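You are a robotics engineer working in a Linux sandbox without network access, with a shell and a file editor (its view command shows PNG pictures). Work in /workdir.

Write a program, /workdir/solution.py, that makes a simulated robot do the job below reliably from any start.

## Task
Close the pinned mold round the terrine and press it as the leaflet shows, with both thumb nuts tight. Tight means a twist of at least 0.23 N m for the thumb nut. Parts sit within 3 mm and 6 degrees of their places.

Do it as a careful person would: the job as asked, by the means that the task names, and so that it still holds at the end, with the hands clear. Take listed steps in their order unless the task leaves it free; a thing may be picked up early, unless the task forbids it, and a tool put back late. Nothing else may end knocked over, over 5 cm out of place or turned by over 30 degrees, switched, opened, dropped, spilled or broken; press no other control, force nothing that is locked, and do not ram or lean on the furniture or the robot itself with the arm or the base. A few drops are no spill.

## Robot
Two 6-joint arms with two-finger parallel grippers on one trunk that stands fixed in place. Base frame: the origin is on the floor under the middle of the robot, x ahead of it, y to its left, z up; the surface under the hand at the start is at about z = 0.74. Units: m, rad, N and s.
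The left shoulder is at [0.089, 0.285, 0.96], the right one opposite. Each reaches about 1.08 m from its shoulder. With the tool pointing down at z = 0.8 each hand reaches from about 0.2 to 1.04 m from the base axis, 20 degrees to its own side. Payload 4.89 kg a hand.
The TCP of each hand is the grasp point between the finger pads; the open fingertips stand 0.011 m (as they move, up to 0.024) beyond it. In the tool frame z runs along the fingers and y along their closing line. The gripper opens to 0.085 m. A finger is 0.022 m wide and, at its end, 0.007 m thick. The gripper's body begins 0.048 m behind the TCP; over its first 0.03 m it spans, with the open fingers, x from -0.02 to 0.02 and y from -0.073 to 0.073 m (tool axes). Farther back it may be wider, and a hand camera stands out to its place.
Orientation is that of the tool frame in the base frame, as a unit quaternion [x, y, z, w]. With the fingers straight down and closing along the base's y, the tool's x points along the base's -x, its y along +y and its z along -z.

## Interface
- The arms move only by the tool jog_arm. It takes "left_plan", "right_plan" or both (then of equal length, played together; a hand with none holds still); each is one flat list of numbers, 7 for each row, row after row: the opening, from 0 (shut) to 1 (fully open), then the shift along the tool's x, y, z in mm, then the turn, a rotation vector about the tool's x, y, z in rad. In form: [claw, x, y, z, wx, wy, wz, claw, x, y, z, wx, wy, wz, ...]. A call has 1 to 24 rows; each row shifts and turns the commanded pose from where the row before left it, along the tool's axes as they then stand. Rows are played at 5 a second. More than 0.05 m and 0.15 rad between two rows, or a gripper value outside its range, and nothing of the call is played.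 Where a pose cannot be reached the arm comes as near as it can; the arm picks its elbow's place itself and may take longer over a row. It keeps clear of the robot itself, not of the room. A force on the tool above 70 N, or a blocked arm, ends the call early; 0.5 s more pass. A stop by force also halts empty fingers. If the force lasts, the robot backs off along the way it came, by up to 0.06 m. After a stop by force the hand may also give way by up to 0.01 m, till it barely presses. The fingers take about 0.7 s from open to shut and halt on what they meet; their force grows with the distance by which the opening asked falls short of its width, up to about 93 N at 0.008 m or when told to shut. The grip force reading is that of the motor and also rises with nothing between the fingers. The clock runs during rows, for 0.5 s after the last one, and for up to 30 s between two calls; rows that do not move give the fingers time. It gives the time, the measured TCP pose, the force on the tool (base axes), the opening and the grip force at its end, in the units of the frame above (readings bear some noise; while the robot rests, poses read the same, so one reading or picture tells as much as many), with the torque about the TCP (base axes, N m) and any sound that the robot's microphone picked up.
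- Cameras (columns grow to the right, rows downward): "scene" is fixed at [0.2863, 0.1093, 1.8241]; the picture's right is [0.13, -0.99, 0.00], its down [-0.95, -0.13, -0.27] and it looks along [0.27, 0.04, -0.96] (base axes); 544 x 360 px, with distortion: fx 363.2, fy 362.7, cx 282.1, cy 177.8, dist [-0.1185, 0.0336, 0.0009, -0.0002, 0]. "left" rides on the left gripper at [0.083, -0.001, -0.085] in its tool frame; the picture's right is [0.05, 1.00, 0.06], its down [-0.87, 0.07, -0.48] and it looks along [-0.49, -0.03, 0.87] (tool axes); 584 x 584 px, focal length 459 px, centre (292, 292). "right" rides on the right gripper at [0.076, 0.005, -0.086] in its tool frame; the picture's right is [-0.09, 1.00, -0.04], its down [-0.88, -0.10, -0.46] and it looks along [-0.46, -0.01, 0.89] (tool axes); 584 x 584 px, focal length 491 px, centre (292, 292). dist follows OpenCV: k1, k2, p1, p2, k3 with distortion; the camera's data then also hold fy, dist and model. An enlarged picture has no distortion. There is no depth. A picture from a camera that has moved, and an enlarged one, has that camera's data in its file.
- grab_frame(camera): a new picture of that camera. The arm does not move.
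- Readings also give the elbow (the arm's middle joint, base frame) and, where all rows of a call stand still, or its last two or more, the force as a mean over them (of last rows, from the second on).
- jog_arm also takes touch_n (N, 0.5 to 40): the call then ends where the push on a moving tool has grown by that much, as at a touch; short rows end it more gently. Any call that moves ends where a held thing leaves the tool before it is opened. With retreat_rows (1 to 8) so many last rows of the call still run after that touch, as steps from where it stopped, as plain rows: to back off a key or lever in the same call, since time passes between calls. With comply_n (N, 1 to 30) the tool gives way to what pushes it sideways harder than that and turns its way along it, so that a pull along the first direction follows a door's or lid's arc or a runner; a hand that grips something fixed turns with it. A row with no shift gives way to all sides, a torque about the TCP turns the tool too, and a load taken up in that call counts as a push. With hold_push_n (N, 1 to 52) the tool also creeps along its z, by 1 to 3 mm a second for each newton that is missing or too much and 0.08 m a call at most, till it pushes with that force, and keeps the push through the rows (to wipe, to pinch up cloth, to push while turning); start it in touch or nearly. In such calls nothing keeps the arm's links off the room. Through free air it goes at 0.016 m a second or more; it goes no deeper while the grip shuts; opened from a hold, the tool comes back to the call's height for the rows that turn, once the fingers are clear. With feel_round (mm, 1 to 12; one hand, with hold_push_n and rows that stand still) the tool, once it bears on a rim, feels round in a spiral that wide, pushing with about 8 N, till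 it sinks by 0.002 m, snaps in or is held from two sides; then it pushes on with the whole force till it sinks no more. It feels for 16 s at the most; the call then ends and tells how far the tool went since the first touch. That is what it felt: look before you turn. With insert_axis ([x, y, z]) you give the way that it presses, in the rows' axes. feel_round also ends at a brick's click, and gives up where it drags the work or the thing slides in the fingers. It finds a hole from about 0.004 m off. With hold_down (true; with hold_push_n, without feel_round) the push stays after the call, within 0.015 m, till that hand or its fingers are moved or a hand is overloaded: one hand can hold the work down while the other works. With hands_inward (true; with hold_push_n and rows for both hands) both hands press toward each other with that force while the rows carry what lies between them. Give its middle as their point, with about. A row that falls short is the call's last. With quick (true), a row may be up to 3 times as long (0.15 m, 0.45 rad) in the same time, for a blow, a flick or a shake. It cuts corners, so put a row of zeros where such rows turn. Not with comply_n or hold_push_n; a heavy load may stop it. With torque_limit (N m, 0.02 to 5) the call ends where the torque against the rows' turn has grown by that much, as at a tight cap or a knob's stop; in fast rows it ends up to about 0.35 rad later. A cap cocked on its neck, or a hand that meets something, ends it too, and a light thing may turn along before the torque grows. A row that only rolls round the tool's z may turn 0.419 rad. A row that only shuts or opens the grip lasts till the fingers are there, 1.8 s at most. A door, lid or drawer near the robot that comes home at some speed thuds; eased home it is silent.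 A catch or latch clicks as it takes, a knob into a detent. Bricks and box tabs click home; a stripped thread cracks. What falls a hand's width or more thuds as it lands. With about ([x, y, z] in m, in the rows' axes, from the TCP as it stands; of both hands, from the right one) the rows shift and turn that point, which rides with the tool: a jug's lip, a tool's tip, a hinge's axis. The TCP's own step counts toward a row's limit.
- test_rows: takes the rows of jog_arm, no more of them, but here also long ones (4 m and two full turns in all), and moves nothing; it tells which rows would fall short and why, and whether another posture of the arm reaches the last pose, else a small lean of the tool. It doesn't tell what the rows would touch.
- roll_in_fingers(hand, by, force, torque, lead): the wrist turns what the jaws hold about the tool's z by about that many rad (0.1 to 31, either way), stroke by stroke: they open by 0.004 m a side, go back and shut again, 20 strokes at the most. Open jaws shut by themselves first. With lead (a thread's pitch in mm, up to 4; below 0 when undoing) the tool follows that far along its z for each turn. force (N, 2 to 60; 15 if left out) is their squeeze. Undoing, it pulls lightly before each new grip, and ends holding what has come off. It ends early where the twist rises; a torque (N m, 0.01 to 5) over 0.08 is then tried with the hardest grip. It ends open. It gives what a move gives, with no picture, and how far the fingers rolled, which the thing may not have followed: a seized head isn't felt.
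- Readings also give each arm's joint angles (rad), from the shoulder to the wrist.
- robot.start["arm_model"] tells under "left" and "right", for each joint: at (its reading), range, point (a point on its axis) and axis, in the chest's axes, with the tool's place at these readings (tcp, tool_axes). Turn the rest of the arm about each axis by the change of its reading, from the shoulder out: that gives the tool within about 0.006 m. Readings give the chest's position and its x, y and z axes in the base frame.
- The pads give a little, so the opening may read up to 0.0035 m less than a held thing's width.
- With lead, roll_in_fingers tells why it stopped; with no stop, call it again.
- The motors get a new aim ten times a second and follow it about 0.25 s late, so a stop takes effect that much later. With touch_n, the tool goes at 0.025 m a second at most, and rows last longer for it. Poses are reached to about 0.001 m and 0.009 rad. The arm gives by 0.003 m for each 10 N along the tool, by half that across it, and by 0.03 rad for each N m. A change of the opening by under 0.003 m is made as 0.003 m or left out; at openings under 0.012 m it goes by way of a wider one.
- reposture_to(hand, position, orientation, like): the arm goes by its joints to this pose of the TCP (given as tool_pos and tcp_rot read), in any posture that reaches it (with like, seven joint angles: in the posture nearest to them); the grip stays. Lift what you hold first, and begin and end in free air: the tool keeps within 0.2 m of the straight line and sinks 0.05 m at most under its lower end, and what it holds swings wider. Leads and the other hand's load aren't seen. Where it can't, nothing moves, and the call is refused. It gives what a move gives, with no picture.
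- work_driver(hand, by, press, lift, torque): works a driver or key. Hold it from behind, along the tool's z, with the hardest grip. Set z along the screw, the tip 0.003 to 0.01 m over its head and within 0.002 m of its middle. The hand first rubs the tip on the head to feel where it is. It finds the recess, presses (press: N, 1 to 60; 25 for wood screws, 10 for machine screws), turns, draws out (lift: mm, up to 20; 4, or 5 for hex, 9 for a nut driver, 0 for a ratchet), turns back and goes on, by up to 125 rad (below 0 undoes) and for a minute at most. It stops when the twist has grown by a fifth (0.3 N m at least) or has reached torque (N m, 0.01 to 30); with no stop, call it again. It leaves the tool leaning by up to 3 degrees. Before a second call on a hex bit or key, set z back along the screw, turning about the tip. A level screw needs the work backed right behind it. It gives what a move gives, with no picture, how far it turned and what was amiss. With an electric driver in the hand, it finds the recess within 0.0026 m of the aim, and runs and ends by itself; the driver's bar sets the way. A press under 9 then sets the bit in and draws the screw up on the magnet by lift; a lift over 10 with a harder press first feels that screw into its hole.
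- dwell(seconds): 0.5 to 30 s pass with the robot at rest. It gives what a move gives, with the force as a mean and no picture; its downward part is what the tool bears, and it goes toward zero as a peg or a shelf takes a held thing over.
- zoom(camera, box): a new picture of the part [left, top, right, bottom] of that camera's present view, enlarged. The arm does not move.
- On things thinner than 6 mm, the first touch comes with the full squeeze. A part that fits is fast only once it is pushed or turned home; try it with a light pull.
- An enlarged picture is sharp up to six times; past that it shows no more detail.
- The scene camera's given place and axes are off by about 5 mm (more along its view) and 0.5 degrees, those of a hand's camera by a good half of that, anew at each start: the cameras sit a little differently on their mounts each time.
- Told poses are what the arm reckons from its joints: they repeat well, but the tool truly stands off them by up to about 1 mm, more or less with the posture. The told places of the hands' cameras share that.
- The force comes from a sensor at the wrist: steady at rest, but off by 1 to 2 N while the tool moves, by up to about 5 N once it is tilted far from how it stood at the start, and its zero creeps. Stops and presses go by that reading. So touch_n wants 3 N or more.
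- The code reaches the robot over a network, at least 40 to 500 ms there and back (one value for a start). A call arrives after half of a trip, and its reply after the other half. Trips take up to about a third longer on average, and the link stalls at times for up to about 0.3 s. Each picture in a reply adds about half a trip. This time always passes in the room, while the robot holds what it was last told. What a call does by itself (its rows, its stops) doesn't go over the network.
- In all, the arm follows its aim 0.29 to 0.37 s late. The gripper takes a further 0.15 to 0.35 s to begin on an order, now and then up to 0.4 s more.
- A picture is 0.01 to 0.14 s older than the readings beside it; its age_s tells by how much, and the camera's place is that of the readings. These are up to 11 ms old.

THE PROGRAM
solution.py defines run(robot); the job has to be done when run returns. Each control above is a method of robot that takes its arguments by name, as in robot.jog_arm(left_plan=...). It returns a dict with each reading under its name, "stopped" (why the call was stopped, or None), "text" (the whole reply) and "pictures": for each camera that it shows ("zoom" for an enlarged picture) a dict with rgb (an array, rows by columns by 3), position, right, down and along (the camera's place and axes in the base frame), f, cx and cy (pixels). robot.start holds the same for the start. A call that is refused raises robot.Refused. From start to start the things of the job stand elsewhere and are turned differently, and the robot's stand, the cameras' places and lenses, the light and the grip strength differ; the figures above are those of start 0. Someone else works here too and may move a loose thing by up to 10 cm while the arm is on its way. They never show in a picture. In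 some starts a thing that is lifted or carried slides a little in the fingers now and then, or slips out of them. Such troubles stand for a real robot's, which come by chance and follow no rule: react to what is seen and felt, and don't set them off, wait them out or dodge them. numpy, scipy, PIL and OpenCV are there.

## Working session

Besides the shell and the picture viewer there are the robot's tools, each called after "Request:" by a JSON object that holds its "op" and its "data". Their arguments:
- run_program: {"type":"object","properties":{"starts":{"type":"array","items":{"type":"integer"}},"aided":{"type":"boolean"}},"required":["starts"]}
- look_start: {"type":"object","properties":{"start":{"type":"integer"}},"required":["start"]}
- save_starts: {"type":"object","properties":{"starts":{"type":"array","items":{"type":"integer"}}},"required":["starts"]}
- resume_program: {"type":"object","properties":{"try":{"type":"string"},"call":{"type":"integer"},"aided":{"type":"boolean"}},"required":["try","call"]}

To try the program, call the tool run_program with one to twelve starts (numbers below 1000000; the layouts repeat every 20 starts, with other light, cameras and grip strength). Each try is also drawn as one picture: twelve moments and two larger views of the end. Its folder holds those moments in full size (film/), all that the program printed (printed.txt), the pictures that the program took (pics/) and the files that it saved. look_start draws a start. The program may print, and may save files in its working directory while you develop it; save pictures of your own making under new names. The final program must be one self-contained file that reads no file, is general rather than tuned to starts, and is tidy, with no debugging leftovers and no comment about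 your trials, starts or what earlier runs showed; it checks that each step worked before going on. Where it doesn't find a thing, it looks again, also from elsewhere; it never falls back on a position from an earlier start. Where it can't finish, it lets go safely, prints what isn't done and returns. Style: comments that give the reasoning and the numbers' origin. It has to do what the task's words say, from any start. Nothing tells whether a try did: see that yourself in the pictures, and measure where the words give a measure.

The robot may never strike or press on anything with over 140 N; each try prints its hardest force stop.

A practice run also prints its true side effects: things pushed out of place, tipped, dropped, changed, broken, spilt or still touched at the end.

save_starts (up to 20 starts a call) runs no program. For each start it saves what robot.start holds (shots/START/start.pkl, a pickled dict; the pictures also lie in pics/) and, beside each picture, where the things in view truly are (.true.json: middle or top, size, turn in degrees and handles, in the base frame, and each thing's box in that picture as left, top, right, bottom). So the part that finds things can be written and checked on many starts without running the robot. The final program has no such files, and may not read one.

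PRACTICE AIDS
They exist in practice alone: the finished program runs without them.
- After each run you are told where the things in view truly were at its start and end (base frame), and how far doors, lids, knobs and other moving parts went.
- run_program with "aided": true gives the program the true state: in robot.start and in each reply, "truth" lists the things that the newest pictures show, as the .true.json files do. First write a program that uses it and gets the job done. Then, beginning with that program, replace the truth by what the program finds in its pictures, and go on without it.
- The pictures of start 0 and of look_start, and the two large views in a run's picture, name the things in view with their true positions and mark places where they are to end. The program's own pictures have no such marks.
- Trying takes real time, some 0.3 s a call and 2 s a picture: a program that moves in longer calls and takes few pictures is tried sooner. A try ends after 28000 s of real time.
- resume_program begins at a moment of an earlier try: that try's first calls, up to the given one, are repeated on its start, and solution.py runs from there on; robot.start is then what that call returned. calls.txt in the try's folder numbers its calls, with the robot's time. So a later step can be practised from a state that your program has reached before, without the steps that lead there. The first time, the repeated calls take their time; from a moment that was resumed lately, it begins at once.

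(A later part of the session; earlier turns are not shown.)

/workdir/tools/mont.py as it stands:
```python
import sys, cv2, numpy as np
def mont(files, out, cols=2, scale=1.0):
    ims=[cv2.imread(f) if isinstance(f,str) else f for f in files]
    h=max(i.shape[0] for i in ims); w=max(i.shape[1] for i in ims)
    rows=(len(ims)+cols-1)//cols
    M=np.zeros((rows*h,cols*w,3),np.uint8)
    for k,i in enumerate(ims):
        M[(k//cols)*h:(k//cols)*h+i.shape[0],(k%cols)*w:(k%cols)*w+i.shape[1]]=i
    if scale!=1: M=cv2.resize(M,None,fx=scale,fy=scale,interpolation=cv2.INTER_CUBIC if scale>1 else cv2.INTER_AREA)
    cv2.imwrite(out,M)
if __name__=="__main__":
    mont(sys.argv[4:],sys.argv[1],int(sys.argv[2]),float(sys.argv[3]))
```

```bash
cd /workdir && sed -n 1,250p src/h_job.py
```

```text
# ---------------------------------------------------------------------------
# The job
# ---------------------------------------------------------------------------

# How far above its seat a part first meets what guides it.
ENTRY = {"terrine": 0, "long wall": PAD_TOP - PLATE_TOP, "short wall": WALL_HEIGHT + 3, "pin": PIN_SHAFT,
         "plate": PLATE_TOP + WALL_HEIGHT + PIN_HEAD - PAD_TOP - TERRINE_HEIGHT, "bar": STUD_TOP - SHOULDER,
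         "spacer": STUD_TOP - SHOULDER - BAR_HEIGHT, "nut": STUD_TOP - SHOULDER - BAR_HEIGHT - SPACER_HEIGHT}

# A short wall has under 1 mm of play and no chamfer, so it goes in askew: rolled, one lower corner after the
# other passes between the long walls; pitched, its knuckles pass their ends. Rows: x, y, height, roll, pitch.
ASKEW = [(0, -1.5, 68, -0.08, 0), (0, -1.5, 62.5, -0.08, 0), (0, 1.3, 61.5, -0.08, 0), (0, 1.3, 57.5, -0.08, 0),
         (0, 0, 52, 0, 0), (-0.7, 0, 38, 0, 0.06), (-0.7, 0, 27, 0, 0.06), (0.3, 0, 18, 0, 0)]

# Where a part can be held: the point between the pads, how far the fingers may reach below it, the part's
# width there, the room that the open fingers leave, the directions they can close in, a cost, which grows
# with the way from the part's centre of mass, and how far over its seat the part has to be let go.
Hold = collections.namedtuple("Hold", "point below width room closings cost drop", defaults=[0, 0])
BY_X, BY_Y, BY_Z = ([axis, -axis] for axis in np.eye(3))
YAWS = np.radians(np.arange(0, 360, 30))
ANY_WAY = [turn(z=yaw)[:3, 1] for yaw in YAWS]
HOLDS = {
    "terrine": [Hold((0, 0, 31), 16, 58, 24, BY_Y)],
    # A long wall stands only 8 mm over the terrine, too little for a safe hold. Held 11.5 mm deep,
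    # it is let go once its foot is in the slot, and slides down the rest.
    "long wall": [Hold((x, 0, 56), 5.5, 3.6, 12, BY_Y, abs(x) / 50, 4.3) for x in (0, -25, 25)]
    + [Hold((0, 0, 58.5), 3.3, 3.6, 12, BY_Y, 5)],
    "short wall": [Hold((6, 33 * side, 54), 8, 16, 10, BY_Y) for side in SIDES]
    + [Hold((-9.3, 11 * side, 58.5), 3.3, 3.6, 12, BY_X, 2) for side in SIDES],
    "pin": [Hold((0, 0, 78), 9, 13.8, 10, ANY_WAY)],
    "plate": [Hold((0, 0, 28), 10, 16, 14, BY_Y)],
    "bar": [Hold((x, 0, 7), 5, 24, 14, BY_Y, abs(x) / 50) for x in (0, -25, 25, -50, 50)],
    "spacer": [Hold((0, 0, 7), 5, 22, 12, ANY_WAY)],
    "nut": [Hold((0, 0, 11.5), 8.5, 32, 12, ANY_WAY[::2])],
}
# These do for a part that has fallen or is hemmed in. They leave its usual hold free for the other hand.
SPARE_HOLDS = {
    "terrine": [],
    "long wall": [Hold((x * side, 0, z), below, width, room, closings, x / 50 - below / 3) for side in SIDES
                  for x, z, below, width, room, closings in (
                      (45, 31, 5, 62, 12, BY_Z), (70, 31, 5, 62, 12, BY_Z), (102, 15.2, 4, 30.5, 8, BY_Z),
                      (98, 15.2, -3.2, 30.5, 8, BY_Z), (55, 52, 8, 3.6, 10, BY_Y), (78, 52, 8, 3.6, 10, BY_Y))],
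    "short wall": [Hold((0, 33 * side, 44), 6, 16, 10, BY_Y) for side in SIDES]
    + [Hold((0, 34 * side, 46.5), 4, 31, 8, BY_Z, 3) for side in SIDES]
    + [Hold((-9.3, 0, 14), below, 62.6, 12, BY_Y, 5 - below / 3) for below in (7, 1.3)],
    "pin": [Hold((0, 0, z), 1.5 + z / 16, 5, 8, BY_Y, (45 - z) / 20) for z in (45, 30, 15)],
    "plate": [Hold((x * end, 23 * side, 4), 8, 8, 10, BY_Z, x / 50) for x in (50, 72) for end in SIDES for side in SIDES],
    "bar": [Hold((x * side, 0, 6), below, width, 10, closings, x / 50) for x in (80, 105, 130) for side in SIDES
            for below, width, closings in ((4, 24, BY_Y), (8, 12, BY_Z))],
    "spacer": [Hold((0, 0, 12.5), 9, 22, 10, BY_Y), Hold((0, 0, 6), 6, 12, 8, BY_Z, 2)],
    "nut": [Hold((0, 0, 15), 12, 33, 10, ANY_WAY), Hold((0, 0, 9), 7, 33, 10, ANY_WAY, 1), Hold((0, 0, 8.5), 8, 17, 8, BY_Z, 2)],
}
# These are too small for two hands, but settle on their feet from a tilt of up to 39 degrees.
SQUAT = ("spacer", "nut")
LEANS = np.radians([0, -10, 10, -20, 20, -32, 32])

# The studs' pitch, and how far a nut is turned on before the fingers first let go of it.
PITCH, FIRST_TURN = 2.0, 4.0
# Half as much again as the 0.23 N m that count as tight.
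TORQUE = 0.35


class Grip:
    """One way to hold a part: the tool's pose in the part's frame, and the openings that go with it."""

    def __init__(self, size, hold, closing, lean, up=(0, 0, 1)):
        self.width, self.drop = size * hold.width, size * hold.drop
        self.opening = min(self.width + hold.room, FULL_OPENING)
        # A leaning finger, 22 mm wide, reaches deepest with a corner.
        beyond = (size * hold.below - 11 * abs(np.sin(lean))) / np.cos(lean)
        self.pinch = shift(z=fingertip(self.width) - beyond)
        plumb, across = shift(*size * np.array(hold.point)), unit(np.cross(up, closing))
        plumb[:3, :3] = np.column_stack([across, closing, np.cross(across, closing)])
        self.tool = plumb @ turn(y=lean) @ inverse(self.pinch)
        self.cost = 3 * abs(lean) + hold.cost

    def tips(self):
        """Points 2 mm inside the open fingers' ends, in the tool frame."""
        return [(x, side * (self.opening / 2 + 3), fingertip(self.opening) - 2) for x in (-7, 7) for side in SIDES]

    def squared(self, held):
        """The nearest pose in the hand that flat pads allow: the part can only slide two ways and swivel."""
        off = inverse(self.pinch) @ held @ self.tool @ self.pinch
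        return self.pinch @ shift(off[0, 3], 0, off[2, 3]) @ turn(y=rotvec(off)[1]) @ inverse(self.tool @ self.pinch)


class Transfer:
    """One part's way, in one hand and one grip, to its goal in the base's frame."""

    def __init__(self, bench, hand, part, grip, goal):
        self.bench, self.hand, self.part, self.grip, self.goal = bench, hand, part, grip, goal

    def confirm(self, views, play):
        """Looks at the part once more, since someone may have moved it."""
        views.append(self.hand.look())
        place, lines = self.part.middle(), self.bench.refine(self.part, views, play)
        if match([line for line in lines if line.view is views[-1]]) < FOUND:
            self.bench.empty.append(place)
            raise Setback(f"the {self.part.kind} is not where it was")

    def over_part(self, height):
        pose = self.part.pose @ self.grip.tool
        return way_out(pose, height) @ pose

    def grasp(self, views):
        hand, part, grip = self.hand, self.part, self.grip
        self.bench.tried.append(self.over_part(0))
        hand.asked = FULL_OPENING
        above = self.over_part(max(80, self.bench.table + 190 - self.over_part(0)[2, 3]))
        if tilt_of(part.pose) > 0.09:
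            # How high a fallen part lies shows only with a look from the side.
            aside = shift(*90 * unit(above[:2, 1]))
            self.bench.travel(hand, max(aside @ above, inverse(aside) @ above, key=hand.reaches))
            views.append(hand.look())
        self.bench.travel(hand, above)
        self.confirm(views, 8)
        # The second look is from where the fingertips are 15 mm over the part.
        height = apply(part.pose, part.corners())[:, 2].max() + 15 + fingertip(0) - self.over_part(0)[2, 3]
        hand.asked = grip.opening
        hand.approach(self.over_part(height))
        self.confirm(views, 2)
        # On the last millimetres the fingertips may touch what a thin part lies on.
        if hand.feel(self.over_part(height - 10), self.over_part(0), step=5, force=6):
            if hand.pose[2, 3] > self.over_part(3)[2, 3]:
                raise Setback(f"the {hand.name} hand met something on its way")
            hand.go(shift(z=0.7) @ hand.pose)
        # The terrine is squeezed just enough to carry it; all else is rigid and gets the full grip.
        hand.open_to(grip.width - 3.5 if part.kind == "terrine" else 0)
        if abs(hand.opening - grip.width) > min(6, grip.width / 2):
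            raise Setback(f"the fingers did not close on the {part.kind}")
        hand.load, self.bench.stray = part.at(grip.squared(inverse(hand.pose) @ part.pose)), None

    def take(self):
        hand, part, grip = self.hand, self.part, self.grip
        self.bench.watch(self.bench.other(hand))
        self.grasp([])
        # Slowly and straight at first, which draws a pin out of its rack.
        hand.go(shift(z=60) @ hand.pose, step=12)
        if part.kind == "terrine":
            loaf, squeeze = part.shapes[0], [1, hand.opening / grip.width, 1]
            hand.load.shapes = [Box(loaf.low * squeeze, loaf.high * squeeze, loaf.radius, False)]

    def take_from(self, giver):
        """Takes the part out of the other hand, which then backs away along its fingers."""
        views = [giver.look()]
        giver.pose = views[0].tool
        self.grasp(views)
        giver.load = None
        giver.open_to(giver.opening + 16)
        giver.go(giver.pose @ shift(z=-70), step=20)
        self.bench.stand_by(giver)

    def over_goal(self, x=0, y=0, height=0, roll=0, pitch=0):
        return self.bench.base.pose @ self.goal @ shift(x, y, height) @ turn(roll, pitch) @ inverse(self.hand.load.pose)

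    def held_off(self):
        """How far the part in the hand is beside its goal, and how high over it."""
        off = offsets(self.bench.base.pose @ self.goal, self.part, self.hand.pose @ self.hand.load.pose)
        return norm(off[:, :2]).max(), off[:, 2].mean()

    def measure(self):
        """Finds how the part sits in the fingers."""
        bench, hand, load = self.bench, self.hand, self.hand.load
        held = self.grip.squared(load.pose)
        # The taller a part is, the nearer its rim it is held, and the more it can sway between the pads.
        sway, spin = load.corners()[:, 2].max() / 6000, 0.1 if load.kind == "nut" else 0.01
        pose = Unknown(held, [3, 0.4, 3, sway, 0.08, spin], inverse(held) @ self.grip.pinch)
        scans = [{0: play, 2: play, 4: play / 50} for play in (0.5, 2.5, 8)]
        slides = [{2: down, 4: swivel} for swivel in (0, 0.2, -0.2) for down in (0, 12, 24) if down or swivel]
        load.pose = bench.examine(hand, load, pose, scans, slides)
        # A part that has swivelled makes the hand lean over the seat, where there may be no room for that.
        put = self.over_goal()
        if norm(rotvec(load.pose @ self.grip.tool)) > 0.15:
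            if not hand.reaches(put) or hand.crowding(put, hand.opening, bench.obstacles(self.part)) >= BLOCKED:
                raise Setback(f"the {load.kind} has swivelled too far in the fingers")

    def line_up(self, height):
        """Brings the part to a height over its goal, until a look finds that it has not slid on the way."""
        for _ in range(4):
            self.hand.approach(self.over_goal(height=height + 6), self.over_goal(height=height))
            self.measure()
            if self.held_off()[0] < 1.5:
                break

    def lower(self, x, y):
        """Lowers the part, a little aside of the measured line, until it rests on something."""
        hand, kind, size = self.hand, self.part.kind, self.bench.size
        entry = size * ENTRY[kind]
        if kind == "terrine":
            # Half the 7 N that would dent it.
            return hand.feel(self.over_goal(height=-3), step=1, force=3.5)
        if self.grip.drop:
            return hand.feel(self.over_goal(x, y, self.grip.drop), step=1, force=3.5)
        way = [self.over_goal(x, y, entry - 4)]
        if kind == "short wall":
            way = [self.over_goal(x + row[0], y + row[1], size * row[2], *row[3:]) for row in ASKEW]
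        if not hand.feel(*way, step=1.5, force=5) and kind != "nut":
            hand.feel(self.over_goal(x, y, -5), step=3, force=6 if kind == "plate" else 10)

    def is_home(self):
        """The lowest ledge that a part can catch on is 3.5 mm over its seat; for a pin it is 6 mm, and a stud has none."""
        ledge = {"pin": 3.5, "spacer": 6}.get(self.part.kind, 2)
        # Fingers that hold a part deeper than planned land that much sooner, and it slides down the rest.
        deeper = -(self.hand.load.pose @ self.grip.tool)[2, 3]
        return self.held_off()[1] < max(ledge, self.grip.drop + 1, self.grip.drop + 1 + deeper)

    def start_thread(self):
        """Turns the nut on under a light push, and tells by a pull whether the thread has taken it."""
        hand, stud = self.hand, self.bench.base.pose @ self.goal
        poses = [stud @ turn(z=-angle) @ inverse(stud) @ hand.pose for angle in np.arange(0.14, FIRST_TURN, 0.14)]
        hand.play(hand.rows(poses, 48, 0.148), hold_push_n=5, insert_axis=[float(way) for way in -hand.pose[2, :3]])
        pressed = hand.pose
        # The arm gives 0.3 mm a newton: 1.5 mm take the push off, and as much again makes a pull of 5 N.
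        hand.go(shift(z=1.5) @ pressed)
        taken = hand.feel(shift(z=8) @ pressed, step=0.5, force=4)
        if taken:
            hand.go(shift(z=1.5) @ pressed)
        return taken

    def put_in(self):
        hand, kind = self.hand, self.part.kind
        self.bench.travel(hand, self.over_goal())
        self.bench.watch(self.bench.other(hand))
        self.measure()
        # Close over its hole, the hole's rim would pass for a pin's tip.
        height = self.bench.size * ENTRY[kind] + (22 if kind == "pin" else 5)
        for x, y in ((0, 0), (0, 0), (0, 0.8), (0, -0.8), (0.8, 0), (-0.8, 0), (0, 1.5), (0, -1.5), (1.5, 0), (-1.5, 0)):
            self.line_up(height)
            self.lower(x, y)
            if self.start_thread() if kind == "nut" else self.is_home():
                return
            hand.go(shift(z=height - self.held_off()[1]) @ hand.pose, step=8)
        raise Setback(f"the {kind} does not go in")

    def let_go(self):
        bench, hand = self.bench, self.hand
        hand.load, bench.stray = None, bench.stray or self.part.at(hand.pose @ inverse(self.grip.tool))
        hand.open_to(max(self.grip.width, hand.opening) + 7)
        rise = bench.aloft(hand, shift(z=25) @ hand.pose)[2, 3] - hand.pose[2, 3]
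        hand.go(bench.aloft(hand, way_out(hand.pose, rise) @ hand.pose), step=20)

    def put_back(self):
        """Leaves the hand empty and clear, with the part in its place on the table if the fingers still have it."""
        try:
            if self.hand.load:
                pose = self.part.pose @ inverse(self.hand.load.pose)
                self.bench.travel(self.hand, pose)
                if not self.hand.feel(shift(z=60) @ pose, shift(z=12) @ pose, step=4, force=5):
```

```bash
cd /workdir && sed -n 251,470p src/h_job.py; cat exp/dev.py
```

```text
                    self.hand.feel(shift(z=-12) @ pose, step=1, force=3.5)
        finally:
            self.let_go()

    def set_aside(self):
        try:
            self.take()
            self.part.pose = self.bench.base.pose @ self.goal
        finally:
            self.put_back()

    def inspect(self):
        """Where the part stays once it is let go. All but a nut should sink to their seats, and the terrine surely lies flat."""
        kind, left = self.part.kind, inverse(self.bench.base.pose) @ self.part.pose
        if kind != "nut":
            left[2, 3] = self.goal[2, 3]
        scans = [{0: play, 1: play, 5: play / 150} for play in (2, 6)]
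        if kind == "terrine":
            guess = Unknown(self.goal, [3, 3, 0.3, 0, 0, 0.05])
        else:
            guess, scans = Unknown(left, [1.5, 1.5, 2, 0.02, 0.02, 0.02]), scans + [{0: 2, 1: 2, 2: 6}]
        stays = self.bench.examine(self.hand, self.part, guess, scans)
        if not sits_in(self.goal, self.part, stays):
            raise Setback(f"the {kind} did not stay in its place")
        return stays

    def carry_out(self):
        bench, part = self.bench, self.part
        try:
            if not self.hand.load:
                self.take()
            self.put_in()
        except Setback:
            self.put_back()
            raise
        part.pose = self.hand.pose @ self.hand.load.pose
        self.let_go()
        bench.count_placed(part, self.inspect())


def offsets(goal, part, pose):
    """The ways from the places of a part's corners in a goal to where they are."""
    off, corners = inverse(goal) @ pose, part.corners()
    if SYMMETRY[part.kind] not in (1, 2):
        off = off @ turn(z=-yaw_of(off))
    return apply(off, corners) - corners


def alike(kind, seat):
    """The poses in which a part fills a seat equally well."""
    turns = SYMMETRY[kind] or 12
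    return [seat @ turn(z=2 * np.pi * index / turns) for index in range(turns)]


def sits_in(seat, part, pose):
    """The task allows 3 mm. The terrine gets less, since the walls come down 3 mm from it; a nut is run down later."""
    beside, above = {"terrine": (2.2, 3), "nut": (3, STUD_TOP)}.get(part.kind, (3, 2.6))
    return any(norm(off[:, :2]).max() < beside and np.abs(off[:, 2]).max() < above
               for off in (offsets(goal, part, pose) for goal in alike(part.kind, seat)))


def grips_for(size, part, spare):
    """The usual grips, if the part is fairly upright; with spare also all others that it offers from above."""
    up = part.pose[2, :3]
    holds = [(hold, (0, 0, 1)) for hold in HOLDS[part.kind] if up[2] > 0.85] + [(hold, up) for hold in SPARE_HOLDS[part.kind] if spare]
    return [Grip(size, hold, closing, lean, top) for hold, top in holds for lean in LEANS
            for closing in hold.closings if abs(closing @ up) < 0.7]


def choose(bench, parts, seats, spare=False):
    """The cheapest part, hand, grip and turn of a seat: upright, on the hand's own side and clear of all else."""
    options, points = [], {part: bench.obstacles(part) for part in parts}
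    for part, hand in itertools.product(parts, (hand for hand in bench.hands if hand is not bench.giver)):
        # A part that stands on the base is in the way of its like.
        cost = max(-hand.side * part.pose[1, 3], 0) / 60 - 10 * bench.base.covers(part.middle()[None] * [1, 1, 0], 0)[0]
        # Fingers that close level come down equally deep on both sides.
        options += [(cost + grip.cost + 6 * abs((part.pose @ grip.tool)[2, 1]), part, hand, grip)
                    for grip in grips_for(bench.size, part, spare)]
    watchers = {hand: unit(bench.lookout(bench.other(hand))[:2, 3] - bench.base.pose[:2, 3]) for hand in bench.hands}
    lowest, best = BLOCKED / 2, None
    for cost, part, hand, grip in sorted(options, key=lambda option: option[0]):
        take = part.pose @ grip.tool
        if cost > lowest or not bench.suits(hand, take, 60) or bench.buried(take, grip.tips()):
            continue
        cost += sum(apart(take, tried) < 10 for tried in bench.tried)
        cost += hand.crowding(take, grip.opening, bench.giver.body().tops() if bench.giver else points[part])
        for goal in (goal for seat in seats for goal in alike(part.kind, seat)):
            put = bench.base.pose @ goal @ shift(z=grip.drop) @ grip.tool
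            # The two cameras tell most, and the fingers hide least, with some 120 degrees between their views.
            total = cost + 0.5 * abs(put[:2, 0] @ watchers[hand] + 0.45) + 0.05 * abs(hand.winding(put) - hand.winding(take))
            total += max(-hand.side * apply(put, WRIST)[1], 0) / 200 + 10 * tilt_of(goal)
            room_to_turn = spare or part.kind != "nut" or hand.winding(put) > FIRST_TURN - 2.7
            if total < lowest and room_to_turn and bench.suits(hand, put, 150):
                total += hand.crowding(put, grip.width + 7, points[part])
                if total < lowest:
                    lowest, best = total, Transfer(bench, hand, part, grip, goal)
    return best


def hand_over(bench, kind, seat):
    """One hand picks up a fallen part and holds it upright, high in front of the robot, where the other hand takes it."""
    meetings = [inverse(bench.base.pose) @ shift(520, 0, bench.table + 300) @ turn(z=yaw) for yaw in YAWS]
    fallen = [part for part in bench.parts(kind) if tilt_of(part.pose) > 1 and kind not in SQUAT]
    giving = choose(bench, fallen, meetings[:12 // (SYMMETRY[kind] or 12)], spare=True)
    if giving is None:
        return None
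    giver, part, taking = giving.hand, giving.part, None
    lying = part.at(part.pose)
    try:
        giving.take()
        bench.stand_by(bench.other(giver))
        bench.travel(giver, giving.over_goal())
        bench.giver, part.pose = giver, giver.pose @ giver.load.pose
        taking = choose(bench, [part], [seat])
        if taking is None:
            raise Setback(f"the other hand cannot take the {kind} over")
        taking.take_from(giver)
    except Setback:
        part.pose = lying.pose
        if taking:
            taking.let_go()
            bench.stand_by(taking.hand)
        giving.put_back()
        raise
    finally:
        bench.giver = None
    # Should it have to be put back, it is stood where it lay.
    part.pose = shift(*lying.middle()[:2], bench.table) @ turn(z=yaw_of(part.pose))
    return taking


def detour(bench, kind, seat):
    """Looks again. If still no grip suits both a part's place and its seat, it is set down where it can be taken better."""
    bench.survey()
    if bench.parts(kind) and choose(bench, bench.parts(kind), [seat]) is None:
        rests = [turn(y=0.5)] * (kind in SQUAT) + FALLEN.get(kind, [])[:2]
        poses = [UPRIGHT] + [turn(z=yaw) @ bench.parts(kind)[0].resting(rest).pose for rest in rests for yaw in YAWS[::3]]
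        places = [inverse(bench.base.pose) @ place @ pose for place in bench.bare_places(kind) for pose in poses]
        transfer = choose(bench, bench.parts(kind), places, spare=True)
        if transfer:
            transfer.set_aside()
    return choose(bench, bench.parts(kind), [seat])


def fit_part(bench, kind, seat):
    # After a setback the part may prove to be in its seat after all.
    for part in bench.parts(kind):
        if sits_in(bench.base.pose @ seat, part, part.pose):
            bench.count_placed(part, inverse(bench.base.pose) @ part.pose)
            return
    transfer = hand_over(bench, kind, seat) or choose(bench, bench.parts(kind), [seat]) or detour(bench, kind, seat)
    if transfer is None:
        raise Setback(f"no {kind} was found that a hand can get at")
    transfer.carry_out()


def tighten(bench, kind, seat):
    """Runs a started nut down its stud, centring the hand anew between calls, since the base may creep."""
    nut = bench.seated(kind, seat)
    hand, grip = bench.hands[int(nut.now()[1, 3] < 0)], Grip(bench.size, HOLDS[kind][0], BY_Y[0], 0)
    height = (inverse(bench.base.pose @ seat) @ nut.now())[2, 3]

    def around():
        return shift(*apply(bench.base.pose @ seat, [0, 0, height])) @ grip.tool

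    def measured():
        pose = Unknown(seat @ shift(z=height), [0.5, 0.5, 3, 0, 0, 1])
        spins = [{5: spin} for spin in np.radians([20, -20, 10, -10, 30])]
        return bench.examine(hand, nut, pose, [{2: 2}, {2: 16}], spins)[2, 3] - seat[2, 3]

    bench.watch(bench.other(hand))
    hand.asked = grip.opening
    bench.travel(hand, shift(z=50) @ around())
    height = measured()
    try:
        # The stud has about 50 rad of thread, and a call rolls about 16.
        for _ in range(7):
            hand.approach(around())
            before = hand.pose[2, 3]
            hand.read(hand.robot.roll_in_fingers(hand=hand.name, by=31, force=20, torque=TORQUE, lead=PITCH))
            tight = "rose to the torque" in hand.stopped
            height -= before - hand.pose[2, 3]
            hand.open_to(grip.opening)
            height = measured()
            if tight and height < 2.5:
                bench.tight_nuts += 1
                return
        raise Setback("a thumb nut does not come tight")
    finally:
        hand.go(shift(z=60) @ hand.pose, step=20)


def remaining(bench):
    """The steps that are still to do, in the leaflet's order."""
    seats = [(kind, bench.sized(seat)) for kind in SEATS for seat in SEATS[kind]]
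    return ([(fit_part, kind, seat) for kind, seat in seats if not bench.seated(kind, seat)]
            + [(tighten, kind, seat) for kind, seat in seats if kind == "nut"][bench.tight_nuts:])


def run(robot):
    bench, setbacks, unsure = Bench(robot), collections.Counter(), True
    while remaining(bench) and setbacks[len(remaining(bench))] < 6:
        try:
            if unsure:
                bench.survey()
            work, kind, seat = remaining(bench)[0]
            work(bench, kind, seat)
            unsure = False
        except (Setback, robot.Refused) as trouble:
            print(f"Setback: {trouble}")
            setbacks[len(remaining(bench))] += 1
            unsure = True
    undone = [f"{'tighten' if work is tighten else 'fit'} {kind}" for work, kind, _ in remaining(bench)]
    print(f"Not done: {', '.join(undone)}" if undone else "The mold is closed and pressed, and both thumb nuts are tight.")


# ======================= DEV OVERLAY (never in the final file) =======================
import pickle, time, traceback
np.set_printoptions(precision=2, suppress=True, linewidth=200)
KINDS = {'terrine press base': 'base', 'pork terrine': 'terrine', 'long mold wall': 'long wall', 'short mold wall': 'short wall',
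         'mold pin': 'pin', 'pressing plate': 'plate', 'press bar': 'bar', 'press spacer': 'spacer', 'thumb nut': 'nut'}
DEV = dict(n=0, t=0, truth=None, log=open('log.txt', 'w'), lines=[], pics=[], goal=np.eye(4), r=None)
def log(*a):
    print(f"[{DEV['t']:6.1f} #{DEV['n']}]", *a, file=DEV['log'], flush=True)
def p6(T):
    return f"{T[:3, 3].round(1)} {(rotvec(T) * 1000).round(0)}"
class Spy:
    def __init__(s, robot): s._r = robot; s.start = robot.start; s.Refused = robot.Refused
    def __getattr__(s, name):
        def call(**kw):
            try: r = getattr(s._r, name)(**kw)
            except s.Refused as e:
                log('REFUSED', name, e); raise
            DEV['n'] += 1; DEV['t'] = r.get('t', DEV['t'])
            if 'left_wrist_force' in r: DEV['r'] = r
            if r.get('truth'): DEV['truth'] = r['truth']
            if name == 'zoom':
                DEV['pic'] = dict(n=DEV['n'], pic=dict(r['pictures']['zoom'], rgb=None), truth=r.get('truth'))
            if r.get('stopped') and 'as much as was asked' not in r['stopped']: log('  STOP', name, r['stopped'])
            extra = [l for l in r['text'].split('\n') if not l.startswith(("stops so far", "t:", 'left_', 'right_', 'chest', 'left joints', 'right joints')) and l != 'every row is in reach' and l != r.get('stopped')]
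            if extra and name != 'zoom': log('  TEXT', name, ' | '.join(extra)[:400])
            return r
        return call
def wrapm(cls, name, after=None, before=None):
    f = getattr(cls, name)
    def g(self, *a, **k):
        b = before(self, *a, **k) if before else None
        t0 = time.process_time(); r = None
        try:
            r = f(self, *a, **k)
            return r
        finally:
            DEV['cpu'] = time.process_time() - t0
            try:
                if after: after(self, r, b, *a, **k)
            except Exception: log('DEVERR', traceback.format_exc()[-300:])
    setattr(cls, name, g)
wrapm(Setback, '__init__', lambda s, r, b, *a: log('SETBACK', *a))
def drawv(view, lines):
    im = np.clip(view.rgb[..., ::-1] * min(1.6, 120 / np.median(view.rgb)), 0, 255).astype(np.uint8).copy()
    for l in lines:
        if l.view is view:
            for p, w in zip(l.pixels(), l.support()):
                cv2.circle(im, tuple(int(q) for q in np.round(p * 8)), 6, (0, 255, 0) if w > 0.4 else (0, 0, 255), -1, cv2.LINE_AA, 3)
    return im
_fit = fit
def fit(lines, *a, **k):
    DEV['lines'] = lines
    return _fit(lines, *a, **k)
_match = match
def match(lines):
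    m = _match(lines); DEV.setdefault('m', []).append(round(m, 2)); return m
def vrec(v): return dict(v.rec, h=v.hand.name, opening=v.opening, told=v.hand.told_mount, mount=v.hand.mount(), error=v.error())
def record(**k):
    with open('rec.pkl', 'ab') as f: pickle.dump(k, f)
def _vi(s, r, b, pic, hand): s.rec = DEV['pic']
wrapm(View, '__init__', _vi)
wrapm(Bench, '__init__', lambda s, *a: DEV.update(job=s))
def snap(tag, views=None, **more):
    draw = views is None
    views = views or list(dict.fromkeys(l.view for l in DEV['lines'])); J = DEV['job']
    record(tag=tag, n=DEV['n'], views=[vrec(v) for v in views], size=J.size, table=J.table, base=J.base.pose if J.base else None,
           bodies=[(b.kind, b.now()) for b in dict.fromkeys(l.body for l in DEV['lines'])], mounts=[h.mount() for h in J.hands], told=[h.told_mount for h in J.hands],
           placed=[(b.kind, b.now()) for b in J.placed], loose=[(b.kind, b.now()) for b in J.loose], **more)
    if views and draw:
        cv2.imwrite(f"o{DEV['n']:03d}_{tag.replace(' ', '')}.jpg", np.hstack([cv2.resize(drawv(v, DEV['lines']), (584, 584)) for v in views[:6]]))
def matches():
    return ' '.join(f"{l.body.kind[:2]}{len(l.points)}:{_match([l]):.2f}" for l in DEV['lines'])
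def force(h): return np.array(DEV['r'][h.name + '_wrist_force']).round(1)
def _moved(self, r, b, *poses, **k):
    e = poses[-1].copy(); d = self.pose @ inverse(e); d[:3, 3] = self.pose[:3, 3] - e[:3, 3]
    log('   ', 'feel' if 'force' in k else 'go', self.name[0], self.pose[:3, 3].round(0), 'err', p6(d), 'F', force(self), 'w', round(self.opening, 1), 'TOUCH' if r else '')
wrapm(Hand, 'go', _moved); wrapm(Hand, 'feel', _moved)
wrapm(Hand, 'open_to', lambda s, r, b, w: log('    open_to', round(w, 1), '->', round(s.opening, 1), 'F', force(s)))
def _cal(s, r, b, *a):
    log('CAL size', round(s.size, 4), 'base', p6(s.base.pose), [h.mount.offset[:3] for h in s.hands], matches()); snap('cal')
wrapm(Bench, 'calibrate', _cal)
wrapm(Bench, 'sweep', lambda s, r, b: DEV.update(sweep=r))
wrapm(Bench, 'circle_stray', lambda s, r, b: DEV.update(sweep=DEV['sweep'] + r))
def _sv(s, r, b):
    log('SURVEY', len(s.loose), 'loose', len(s.clutter), 'clutter', 'cpu', round(DEV['cpu']), ' '.join(f'{p.kind[:5]}{p.pose[:3, 3].round(0) - [0, 0, round(s.table)]}' for p in s.loose)); snap('survey', DEV.pop('sweep'), clutter=s.clutter)
wrapm(Bench, 'survey', _sv)
def _co(s, *a):
    DEV['goal'] = s.goal
    log('CHOOSE', s.part.kind, s.part.pose[:3, 3].round(0), s.hand.name, 'lean', round(180 - np.degrees(tilt_of(s.grip.tool))), 'at', s.grip.tool[:3, 3].round(0), 'goal', s.goal[:3, 3].round(0))
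wrapm(Transfer, 'grasp', None, _co)
def _ref(s, r, b, *a, **k):
    part = s.part
    log('  confirm', part.kind, p6(inverse(b) @ part.pose), 'z', round(part.pose[2, 3] - s.bench.table, 1), matches()); snap('r' + part.kind, before=b)
wrapm(Transfer, 'confirm', _ref, lambda s, *a, **k: s.part.pose.copy())
def _exa(s, r, b, hand, part, pose, *a):
    r = pose() if r is None else r
    d = pose.after @ inverse(b[1]) @ r @ inverse(pose.after)
    log('  measure' if hand.load else '  INSPECT', part.kind, 'dbase', p6(inverse(b[0]) @ s.base.pose), 'dpart', p6(d),
        'OFF', p6(inverse(s.base.pose @ DEV['goal']) @ (hand.pose if hand.load else s.base.pose) @ r), matches(), DEV['m'][:5])
    snap(('m' if hand.load else 'i') + part.kind, before=b, after=r, pivot=inverse(pose.after), spread=pose.spread, goal=DEV['goal'])
def _exb(s, hand, part, pose, *a):
    DEV['m'] = []; return s.base.pose.copy(), pose()
wrapm(Bench, 'examine', _exa, _exb)
wrapm(Transfer, 'lower', lambda s, r, b, *a: log('   lowered', a, np.array(s.held_off())))
wrapm(Transfer, 'start_thread', lambda s, r, b, *a: log('   THREAD', r, np.array(s.held_off())))
_tighten = tighten
def tighten(bench, kind, seat):
    DEV['goal'] = seat; log('TIGHTEN'); return _tighten(bench, kind, seat)
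_run = run
def run(robot):
    try: _run(Spy(robot))
    except Exception:
        log(traceback.format_exc()); print(traceback.format_exc()[-400:])
    print('time', DEV['t'], 'calls', DEV['n'])
```

```bash
cd /workdir && cat tools/off.py tools/pr.py tools/sm.py; ls runs | tail -8; ls runs/023* | head -20; ls tools exp
```

```text
import sys, pickle, glob, time, os
for f in sorted(glob.glob('/workdir/src/*.py')): exec(compile(open(f).read(),f,'exec'))
sys.path.insert(0,'/workdir/tools')
from mont import mont
np.set_printoptions(precision=2,suppress=True,linewidth=200)
class FakeHand:
    def __init__(s,start,h):
        T=shift(*1000*np.array(start[h+'_tool_pos'])); T[:3,:3]=Rotation.from_quat(start[h+'_tcp_rot']).as_matrix()
        s.told_mount=inverse(T)@camera_pose(start['pictures'][h]); s.mount=Unknown(s.told_mount,[3,3,7,.006,.006,.006]); s.opening=85.1; s.name=h
def draw(view,lines,zoom=1):
    im=cv2.resize(view.rgb[...,::-1],None,fx=zoom,fy=zoom,interpolation=cv2.INTER_CUBIC)
    im=np.clip(im*min(2.0,110/np.median(im)),0,255).astype(np.uint8)
    for l in lines:
        if l.view is view:
            for p,w in zip(l.pixels(),l.support()): cv2.circle(im,tuple(np.round(((p+.5)*zoom-.5)*8).astype(int)),7,(0,255,0) if w>0.4 else (0,0,255),-1,cv2.LINE_AA,3)
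    return im
import json, types
def records(run):
    d=f'/workdir/runs/{run}'
    files=dict(zip([int(l.split()[0]) for l in open(d+'/calls.txt') if 'zoom' in l],sorted(glob.glob(d+'/pics/*_zoom.png'),key=lambda f:(len(f),f))))
    out=[]
    with open(d+'/rec.pkl','rb') as f:
        while True:
            try: r=pickle.load(f)
            except EOFError: break
            for v in r['views']: v['file']=files.get(v['n'])
            r['run']=run; out.append(r)
    return out
def mkview(v,hand=None):
    H=hand or types.SimpleNamespace(told_mount=v['told'],mount=Unknown(v['mount'],[3,3,7,.006,.006,.006]),name=v['h'])
    H.opening=v['opening']
    V=View(dict(v['pic'],rgb=cv2.imread(v['file'])[...,::-1]),H); V.error=Unknown(v['error'],0); V.truth=v['truth']; V.rgb=cv2.imread(v['file'])[...,::-1]
    return V

class FakeRobot:
    Refused=KeyError
    def __init__(s): s.start=pickle.load(open('/workdir/shots/0/start.pkl','rb'))
def mkbench(r):
    """Bench in the state of a record; returns (bench, views)."""
    B=Bench(FakeRobot()); H={h.name:h for h in B.hands}
    for v in r['views']:
        h=H[v['h']]; h.told_mount=v['told']; h.mount=Unknown(v['mount'],[3,3,7,.006,.006,.006])
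    views=[mkview(v,H[v['h']]) for v in r['views']]
    if r.get('base') is not None:
        B.set_base(r['size'],r['base']); B.table=r['table']
        B.loose=[Body(k,B.shapes[k],p) for k,p in r['loose']]; B.placed=[Body(k,B.shapes[k],p) for k,p in r['placed']]
    if 'clutter' in r: B.clutter=r['clutter']
    return B,views
"""Planning on a survey record as it was recorded: run:idx:kind"""
exec(open('/workdir/tools/cs.py').read())
for arg in sys.argv[1:]:
    run,i,kind=arg.split(':'); kind=kind.replace('_',' '); B,views=case(run+':'+i); R=[x for x in records(run) if x['tag']=='survey']
    B.stands=[p[:2,3] for k,p in R[0]['loose']]+[B.base.pose[:2,3]]; ch=Chart(views[:24:2],*PATCH,1.4); B.marks=np.vstack([ch.marks(4*np.round(B.table/4)+b) for b in (0,8)])
    p=B.parts(kind)[-1]; why(B,p,meet(B)); t0=time.time(); print(arg,(inverse(B.base.pose)@p.pose)[:3,3].round(),p.pose[2,:3].round(2),plan(B,kind),round(time.time()-t0))
import sys,re
for run in sys.argv[1:]:
    out=[]; 
    for l in open(f'/workdir/runs/{run}/log.txt'):
        m=re.match(r'\[ *([\d.]+) #(\d+)\] *(.*)',l)
        if not m: continue
        n,t=m[2],m[3]
        if t.startswith('CHOOSE'):
            k=re.match(r'CHOOSE (\w\w\w).*?\] (l|r)\w+ lean (\d+)',t); out.append(f'{k[1]}{k[2].upper()}{k[3] if k[3]!="0" else ""}')
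        elif t.startswith('lowered'): out[-1]+='v'
        elif t.startswith('measure'): out[-1]+='.'
        elif t.startswith('SETBACK'): out.append(f'<#{n} {t[8:60]}>')
        elif t.startswith('SURVEY'): out.append('S'+t.split()[1])
        elif t.startswith('TIGHTEN'): out.append('T')
        elif t.startswith('TEXT roll'): out[-1]+='!' if 'rose' in t else 'r'
        elif 'heard' in t: out.append(f'(#{n} '+t.split('heard: ')[1][:12]+')')
        elif t.startswith(('REFUSED','DEVERR')): out.append(f'#{n}'+t[:7])
    print(run,' '.join(out))
023_start60
023_start61
023_start62
023_start63
023_start64
023_start65
023_start73
024_start62
runs/023_start56:
calls.txt
film
film.png
log.txt
o063_cal.jpg
o067_rterrine.jpg
o069_rterrine.jpg
o076_mterrine.jpg
o080_mterrine.jpg
o085_iterrine.jpg
o088_rlongwall.jpg
o090_rlongwall.jpg
o097_mlongwall.jpg
o101_mlongwall.jpg
o106_ilongwall.jpg
o108_rlongwall.jpg
o110_rlongwall.jpg
o117_mlongwall.jpg
o121_mlongwall.jpg
exp:
dev.py
drop.py
drop2.py
drop_all.py
e1.py
e2.py
e3.py
e4.py
e5.py
lib0.py
nut1.py
old_solution_013.txt
settle.py
sv.py

tools:
basem.py
build.sh
cal1.py
cal2.py
cal3.py
cal4.py
cal5.py
cases.py
cs.py
disc.py
ed.py
first.py
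fp.py
ins.py
lb.py
lg.sh
meas.py
meas1.py
meas2.py
mont.py
mosaic.py
near.py
off.py
p1.py
p2.py
p3.py
pl.py
pr.py
reach.py
rp.py
rv.py
s1.py
s2.py
s3.py
s4.py
slides.py
sm.py
st.py
t1.py
t2.py
t3.py
topview.py
truth.py
tt.py
tune.py
walls.py
```

```bash
cd /workdir && cat tools/cs.py tools/cases.py; python3 tools/sm.py 023_start62; grep -n "CAL" runs/023_*/log.txt runs/019_*/log.txt | cut -c1-330
```

```text
"""Offline find_parts + planning on the saved surveys with lost parts."""
exec(open('/workdir/tools/off.py').read()); exec(open('/workdir/tools/cases.py').read())
def d(B,T):
    if T is None: return 'None'
    take,put=T.part.pose@T.grip.tool,B.base.pose@T.goal@T.grip.tool; pts=B.obstacles(T.part)
    return f"{T.hand.name[0]}{np.degrees(tilt_of(take@DOWN)):.0f}>{np.degrees(tilt_of(put@DOWN)):.0f} at{(T.grip.tool@T.grip.pinch)[:3,3].round().astype(int)} c{T.hand.crowding(take,T.grip.opening,pts)}"
def plan(B,kind):
    n=sum(b.kind==kind for b in B.placed); seat=B.sized(SEATS[kind][n]); s=''
    for p in B.parts(kind):
        if sits_in(B.base.pose@seat,p,p.pose): return 'seated'
    meetings=[inverse(B.base.pose)@shift(520,0,B.table+300)@turn(z=y) for y in YAWS]
    fallen=[p for p in B.parts(kind) if tilt_of(p.pose)>1 and kind not in SQUAT]
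    T=choose(B,fallen,meetings[:12//(SYMMETRY[kind] or 12)],spare=True)
    if T:
        p=T.part; old=p.pose; s='give '+d(B,T); p.pose=B.base.pose@T.goal; T.hand.pose=p.pose@T.grip.tool; T.hand.opening=T.grip.width; B.giver=T.hand
        s+=' then '+d(B,choose(B,[p],[seat])); B.giver=None; p.pose=old; return s
    T=choose(B,B.parts(kind),[seat])
    if T: return f'direct {T.part.middle()[:2].round()} '+d(B,T)
    if not B.parts(kind): return 'nothing'
    rests=[turn(y=0.5)]*(kind in SQUAT)+FALLEN.get(kind,[])[:2]
    poses=[UPRIGHT]+[turn(z=yaw)@B.parts(kind)[0].resting(rest).pose for rest in rests for yaw in YAWS[::3]]
    places=[inverse(B.base.pose)@place@pose for place in B.bare_places(kind) for pose in poses]
    T=choose(B,B.parts(kind),places,spare=True)
    return f'detour {len(places)} '+d(B,T)+(f' tilt {np.degrees(tilt_of(T.goal)):.0f}' if T else '')
def solved(i):
    arg,kind,true,drop=CASES[i]; B,views=case(arg)
    run,_,j=arg.partition(':'); R=[x for x in records(run) if x['tag']=='survey']
    B.stands=[p[:2,3] for k,p in R[0]['loose']]+[B.base.pose[:2,3]]
    B.loose=[p for p in B.loose if p.kind!=kind or any(k==kind and norm(q[:2,3]-p.pose[:2,3])<10 for k,q in R[0]['loose'])]
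    B.stray=Body(kind,B.shapes[kind],shift(*drop,B.table+150))
    B.first_views=[mkview(v,[h for h in B.hands if h.name==v['h']][0]) for v in R[0]['views'][:24:2]]
    B.find_parts(views[:24:2]+views[24:]); return B,views[:24]
if __name__=='__main__' and sys.argv[0].endswith('cs.py'):
  for i in map(int,sys.argv[1:]):
    arg,kind,true,drop=CASES[i]; t0=time.process_time(); B,views=solved(i); t1=time.process_time(); B.find_clutter(views)
    p=B.loose[-1]; m=p.middle()-[0,0,B.table]; t2=time.process_time()
    print(i,arg,kind,true,'->',p.kind[:5],m.round(),f'tilt {np.degrees(tilt_of(p.pose)):.0f}',len(B.loose)+len(B.placed),f'{t1-t0:.0f}s |',plan(B,kind),f'{time.process_time()-t2:.0f}s',flush=True)
def cached(i):
    f=f'/tmp/case{i}.pkl'
    if not os.path.exists(f):
        B,views=solved(i); B.find_clutter(views); pickle.dump(([(p.kind,p.pose) for p in B.loose],B.clutter,B.marks,B.stands),open(f,'wb'))
    B,views=case(CASES[i][0]); L,B.clutter,B.marks,B.stands=pickle.load(open(f,'rb')); B.loose=[Body(k,B.shapes[k],p) for k,p in L]
    return B
def why(B,part,seats):
    C=collections.Counter(); pts=B.obstacles(part)
    for h in B.hands:
        for g in grips_for(B.size,part,True):
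            take=part.pose@g.tool
            if not h.reaches(take): C[h.name[0],'reach']+=1
            elif not B.suits(h,take,60): C[h.name[0],'suits']+=1
            elif B.buried(take,g.tips()): C[h.name[0],'buried']+=1
            elif h.crowding(take,g.opening,pts)>=BLOCKED: C[h.name[0],'crowd']+=1
            elif not any(B.suits(h,B.base.pose@s@g.tool,150) for q in seats for s in alike(part.kind,q)): C[h.name[0],'put']+=1
            else: C[h.name[0],'ok']+=1
    print(dict(C))
def meet(B): return [inverse(B.base.pose)@shift(520,0,B.table+300)@turn(z=y) for y in YAWS]
CASES=[('019_start53:1','long wall',(594,-121,13),(566,-106)),('020_start2:3','long wall',(412,-72,6),(462,-87)),('020_start0:3','short wall',(373,40,45),(414,9)),('020_start1:1','pin',(342,-47,50),(344,-47)),
('020_start1:-1','plate',(446,-21,93),(449,-16)),('020_start5:2','plate',(596,-106,16),(460,-40)),('020_start6:4','short wall',(545,-76,82),(609,-95)),('020_start8:2','bar',(556,89,9),(484,-21)),
('020_start9:2','pin',(586,58,16),(518,62)),('020_start9:-1','plate',(438,-3,83),(439,-3)),('018_start12:4','pin',(799,-42,27),(850,-62)),('018_start19:1','long wall',(630,240,33),(601,233)),('020_start7:1','long wall',(530,153,8),(480,47)),
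('021_start7:-3','short wall',(523,126,14),(565,21)),('021_start7:-2','short wall',(523,126,14),(565,21)),('021_start2:-3','short wall',(523,-5,47),(486,4)),('021_start5:-1','nut',(722,63,15),(600,0)),('021_start1:-1','spacer',(343,-8,132),(330,-8))]
def case(arg):
    run,_,i=arg.partition(':'); r=[x for x in records(run) if x['tag']=='survey'][int(i)]; return mkbench(r)
023_start62 S16 terR..v lonL <#93 the long wall slipped out of the fingers> S14 lonL...v lonL...v shoR10..v S12 shoL20 <#285 the left hand met something on its way> S12 S12 shoL20 <#414 the left hand met something on its way> S12 S12 shoL32 <#546 the left hand met something on its way> S12 S12 shoL20 shoL10...v.v pinR..v.v.v pinR..v pinR...v pinR10..v plaR..v barR..v.v..v spaL..v.v.v.v.v.v.v.v.v.v <#929 the spacer does not go in> S5 spaL..v spaR..v nutR..v nutL..v Tr! Tr!
runs/023_start56/log.txt:34:[  89.4 #63] CAL size 0.9766 base [470.4  54.4 742.4] [   1.    0. 2983.] [array([-1.19, -1.46,  1.4 ]), array([0.29, 0.31, 8.52])] ba878:0.79 ba879:0.77 ba879:0.79 ba879:0.81 ba835:0.73 ba834:0.72 pa118:0.95 pa118:0.95 pa67:0.93 pa67:0.94
runs/023_start60/log.txt:35:[  89.0 #65] CAL size 1.0512 base [470.3 104.6 738.5] [  1.  -0. 718.] [array([-0.39, -4.08, -6.27]), array([ 1.08, -1.18,  1.55])] ba871:0.78 ba864:0.76 ba903:0.73 ba903:0.74 ba901:0.69 ba943:0.70 pa148:0.93 pa148:0.91 pa104:0.92 pa104:0.90
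runs/023_start61/log.txt:34:[  86.1 #63] CAL size 1.0706 base [447.4 -16.9 748.6] [   0.   -1. 3084.] [array([ 1.61, -2.41, -0.24]), array([2.08, 1.68, 3.68])] ba929:0.84 ba929:0.74 ba927:0.76 ba929:0.81 ba912:0.71 ba909:0.75 pa113:0.93 pa113:0.95 pa152:0.91 pa152:0.90
runs/023_start62/log.txt:35:[  95.2 #65] CAL size 0.9608 base [493.8 -92.7 744.8] [   2.   -3. 1325.] [array([ 0.07, -2.04,  0.58]), array([ 0.82,  2.38, -0.17])] ba834:0.67 ba837:0.69 ba825:0.84 ba825:0.81 ba851:0.76 ba838:0.66 pa115:0.90 pa115:0.83 pa119:0.93 pa119:0.91
runs/023_start63/log.txt:34:[ 101.4 #63] CAL size 1.0009 base [ 509.9 -117.5  746.8] [  -2.   -2. 3087.] [array([ 1.42, -0.44, -0.98]), array([ 0.07, -0.52, -5.44])] ba866:0.78 ba866:0.78 ba817:0.78 ba815:0.75 ba850:0.75 ba851:0.72 pa141:0.94 pa141:0.92 pa135:0.95 pa135:0.95
runs/023_start64/log.txt:34:[  93.5 #64] CAL size 0.9515 base [457.2  56.5 735.8] [ -0.  -1. 490.] [array([-1.61,  1.19,  5.57]), array([ 0.36, -0.66,  1.95])] ba775:0.64 ba773:0.67 ba822:0.65 ba817:0.67 ba806:0.65 ba815:0.53 pa81:0.92 pa81:0.90 pa113:0.94 pa113:0.87
runs/023_start65/log.txt:34:[  79.1 #64] CAL size 0.9599 base [459.5 -39.6 733.5] [   2.   -0. 1573.] [array([-0.25, -1.36, -1.78]), array([ 2.07,  1.14, -4.68])] ba826:0.79 ba827:0.77 ba828:0.67 ba828:0.65 ba838:0.64 ba837:0.72 pa87:0.94 pa87:0.93 pa141:0.89 pa141:0.91
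runs/023_start73/log.txt:34:[ 104.4 #64] CAL size 1.0021 base [537.6 -87.8 729.1] [   0.   -0. 1053.] [array([ 2.12,  1.33, -6.5 ]), array([-0.53,  2.64,  7.75])] ba897:0.80 ba897:0.80 ba855:0.80 ba852:0.76 ba892:0.73 ba886:0.72 pa123:0.89 pa123:0.86 pa120:0.94 pa120:0.92
runs/019_start50/log.txt:34:[  87.9 #63] CAL size 0.9426 base [509.5  -0.8 729.8] [   0.    1. 3093.] [array([3.15, 0.21, 2.36]), array([ 3.96, -0.08,  4.06])] ba840:0.77 ba846:0.74 ba844:0.78 ba846:0.80 ba803:0.71 ba804:0.70 pa104:0.94 pa104:0.94 pa131:0.95 pa131:0.93
runs/019_start51/log.txt:34:[  83.2 #64] CAL size 0.9427 base [571.1  22.5 739.7] [   0.   -1. 1419.] [array([0.25, 0.55, 4.18]), array([-2.29, -0.36,  6.81])] ba816:0.72 ba817:0.73 ba802:0.76 ba805:0.77 ba824:0.65 ba813:0.66 pa114:0.90 pa114:0.93 pa132:0.96 pa132:0.90
runs/019_start53/log.txt:34:[  88.0 #64] CAL size 1.0005 base [537.9 -87.2 730.3] [   1.   -1. 1054.] [array([ 0.81, -4.02, -2.9 ]), array([1.48, 0.8 , 7.77])] ba869:0.82 ba869:0.79 ba855:0.81 ba854:0.80 ba891:0.73 ba882:0.76 pa151:0.91 pa151:0.84 pa114:0.89 pa114:0.93
runs/019_start54/log.txt:35:[  80.7 #64] CAL size 1.0225 base [505.5 -40.5 733.4] [  0.  -0. 135.] [array([-0.83, -3.51, -2.35]), array([-0.39,  2.61, -4.  ])] ba837:0.78 ba838:0.76 ba888:0.76 ba888:0.80 ba871:0.70 ba874:0.68 pa123:0.92 pa123:0.85 pa155:0.94 pa155:0.94
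runs/019_start55/log.txt:34:[  91.0 #64] CAL size 0.9355 base [454.1  43.5 731.8] [  1.  -1. 795.] [array([ 1.84, -0.5 , -7.25]), array([ 0.44, -0.02,  7.37])] ba777:0.65 ba771:0.62 ba811:0.57 ba809:0.58 ba811:0.49 ba837:0.52 pa145:0.94 pa145:0.93 pa128:0.88 pa128:0.84
runs/019_start58/log.txt:34:[  90.9 #64] CAL size 1.0813 base [ 569.8 -123.9  744.1] [  -0.   -0. 1284.] [array([ 0.73, -1.08,  1.68]), array([-0.55, -0.84,  0.85])] ba941:0.71 ba938:0.66 ba926:0.66 ba928:0.67 ba958:0.58 ba957:0.63 pa143:0.91 pa143:0.93 pa122:0.93 pa122:0.92
runs/019_start59/log.txt:34:[  83.6 #64] CAL size 1.0728 base [504.3 -65.7 736.3] [   0.   -0. 1168.] [array([ 0.49, -3.05, -4.82]), array([ 0.5 , -2.41, -4.99])] ba926:0.79 ba926:0.76 ba915:0.76 ba914:0.79 ba945:0.69 ba938:0.73 pa155:0.90 pa155:0.92 pa123:0.92 pa123:0.94
runs/019_start92/log.txt:34:[  86.0 #63] CAL size 1.055 base [704.  -34.  746.3] [  -0.   -1. 1487.] [array([ 1.84, -0.56,  4.88]), array([-1.27,  1.6 ,  6.55])] ba895:0.70 ba897:0.78 ba892:0.65 ba895:0.73 ba897:0.60 ba905:0.63 pa114:0.92 pa114:0.95 pa113:0.90 pa113:0.91
```

```bash
cd /workdir && cat tools/lb.py tools/disc.py | head -60
```

```text
exec(open('/workdir/tools/off.py').read())
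for arg in sys.argv[1:]:
    run,_,ns=arg.partition(':'); R=records(run)
    for q,r in zip(R,R[1:]):
        if r['tag'][0] not in 'mi' or str(r['n']) not in ns.split(','): continue
        B,views=mkbench(r); k,P=r['bodies'][0]; held=Body(k,B.shapes[k],P); old=B.base.pose; B.base.pose=q['base']
        B.discord=Unknown(q['views'][1]['error'],.3*DISCORD) if q['tag'][0] in 'mi' else Unknown(np.eye(4),DISCORD); t0=time.time()
        others=B.placed+[held,views[0].hand.body(views[0].tool,views[0].opening)]; U=B.locate_base(views,others)
        print(r['n'],r['tag'][:4],old[:3,3].round(1),'->',U()[:3,3].round(1),round(yaw_of(U())*1000),views[1].error()[:3,3].round(1),[round(match(outlines([v],[B.base.at(U)],others)),2) for v in views],round(time.time()-t0,1))
exec(open('/workdir/tools/off.py').read())
for arg in sys.argv[1:]:
    run,_,ns=arg.partition(':')
    for r in records(run):
        if r['tag'][0] not in 'mi' or str(r['n']) not in ns.split(','): continue
        B,views=mkbench(r); k,P=r['bodies'][0]; held=Body(k,B.shapes[k],P); s=f"{r['n']} {r['tag'][:4]} est {B.base.pose[:3,3].round(1)} {yaw_of(B.base.pose)*1000:.0f} err {views[1].error()[:3,3].round(1)}"
        for v in views:
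            v.error=Unknown(np.eye(4),0); U=Unknown(B.base.pose,[3,3,1,.0007,.0007,.02]); m=search([v],[B.base.at(U)],B.placed+[held],[U],[{0:2,1:2,5:.01},{0:6,1:6,5:.02}])
            s+=f" | {v.hand.name[0]} {U()[:3,3].round(1)} {yaw_of(U())*1000:.0f} m{m:.2f}"
        print(s,views[1].tool[:3,3].round())
```

View /workdir/runs/023_start62/o065_cal.jpg

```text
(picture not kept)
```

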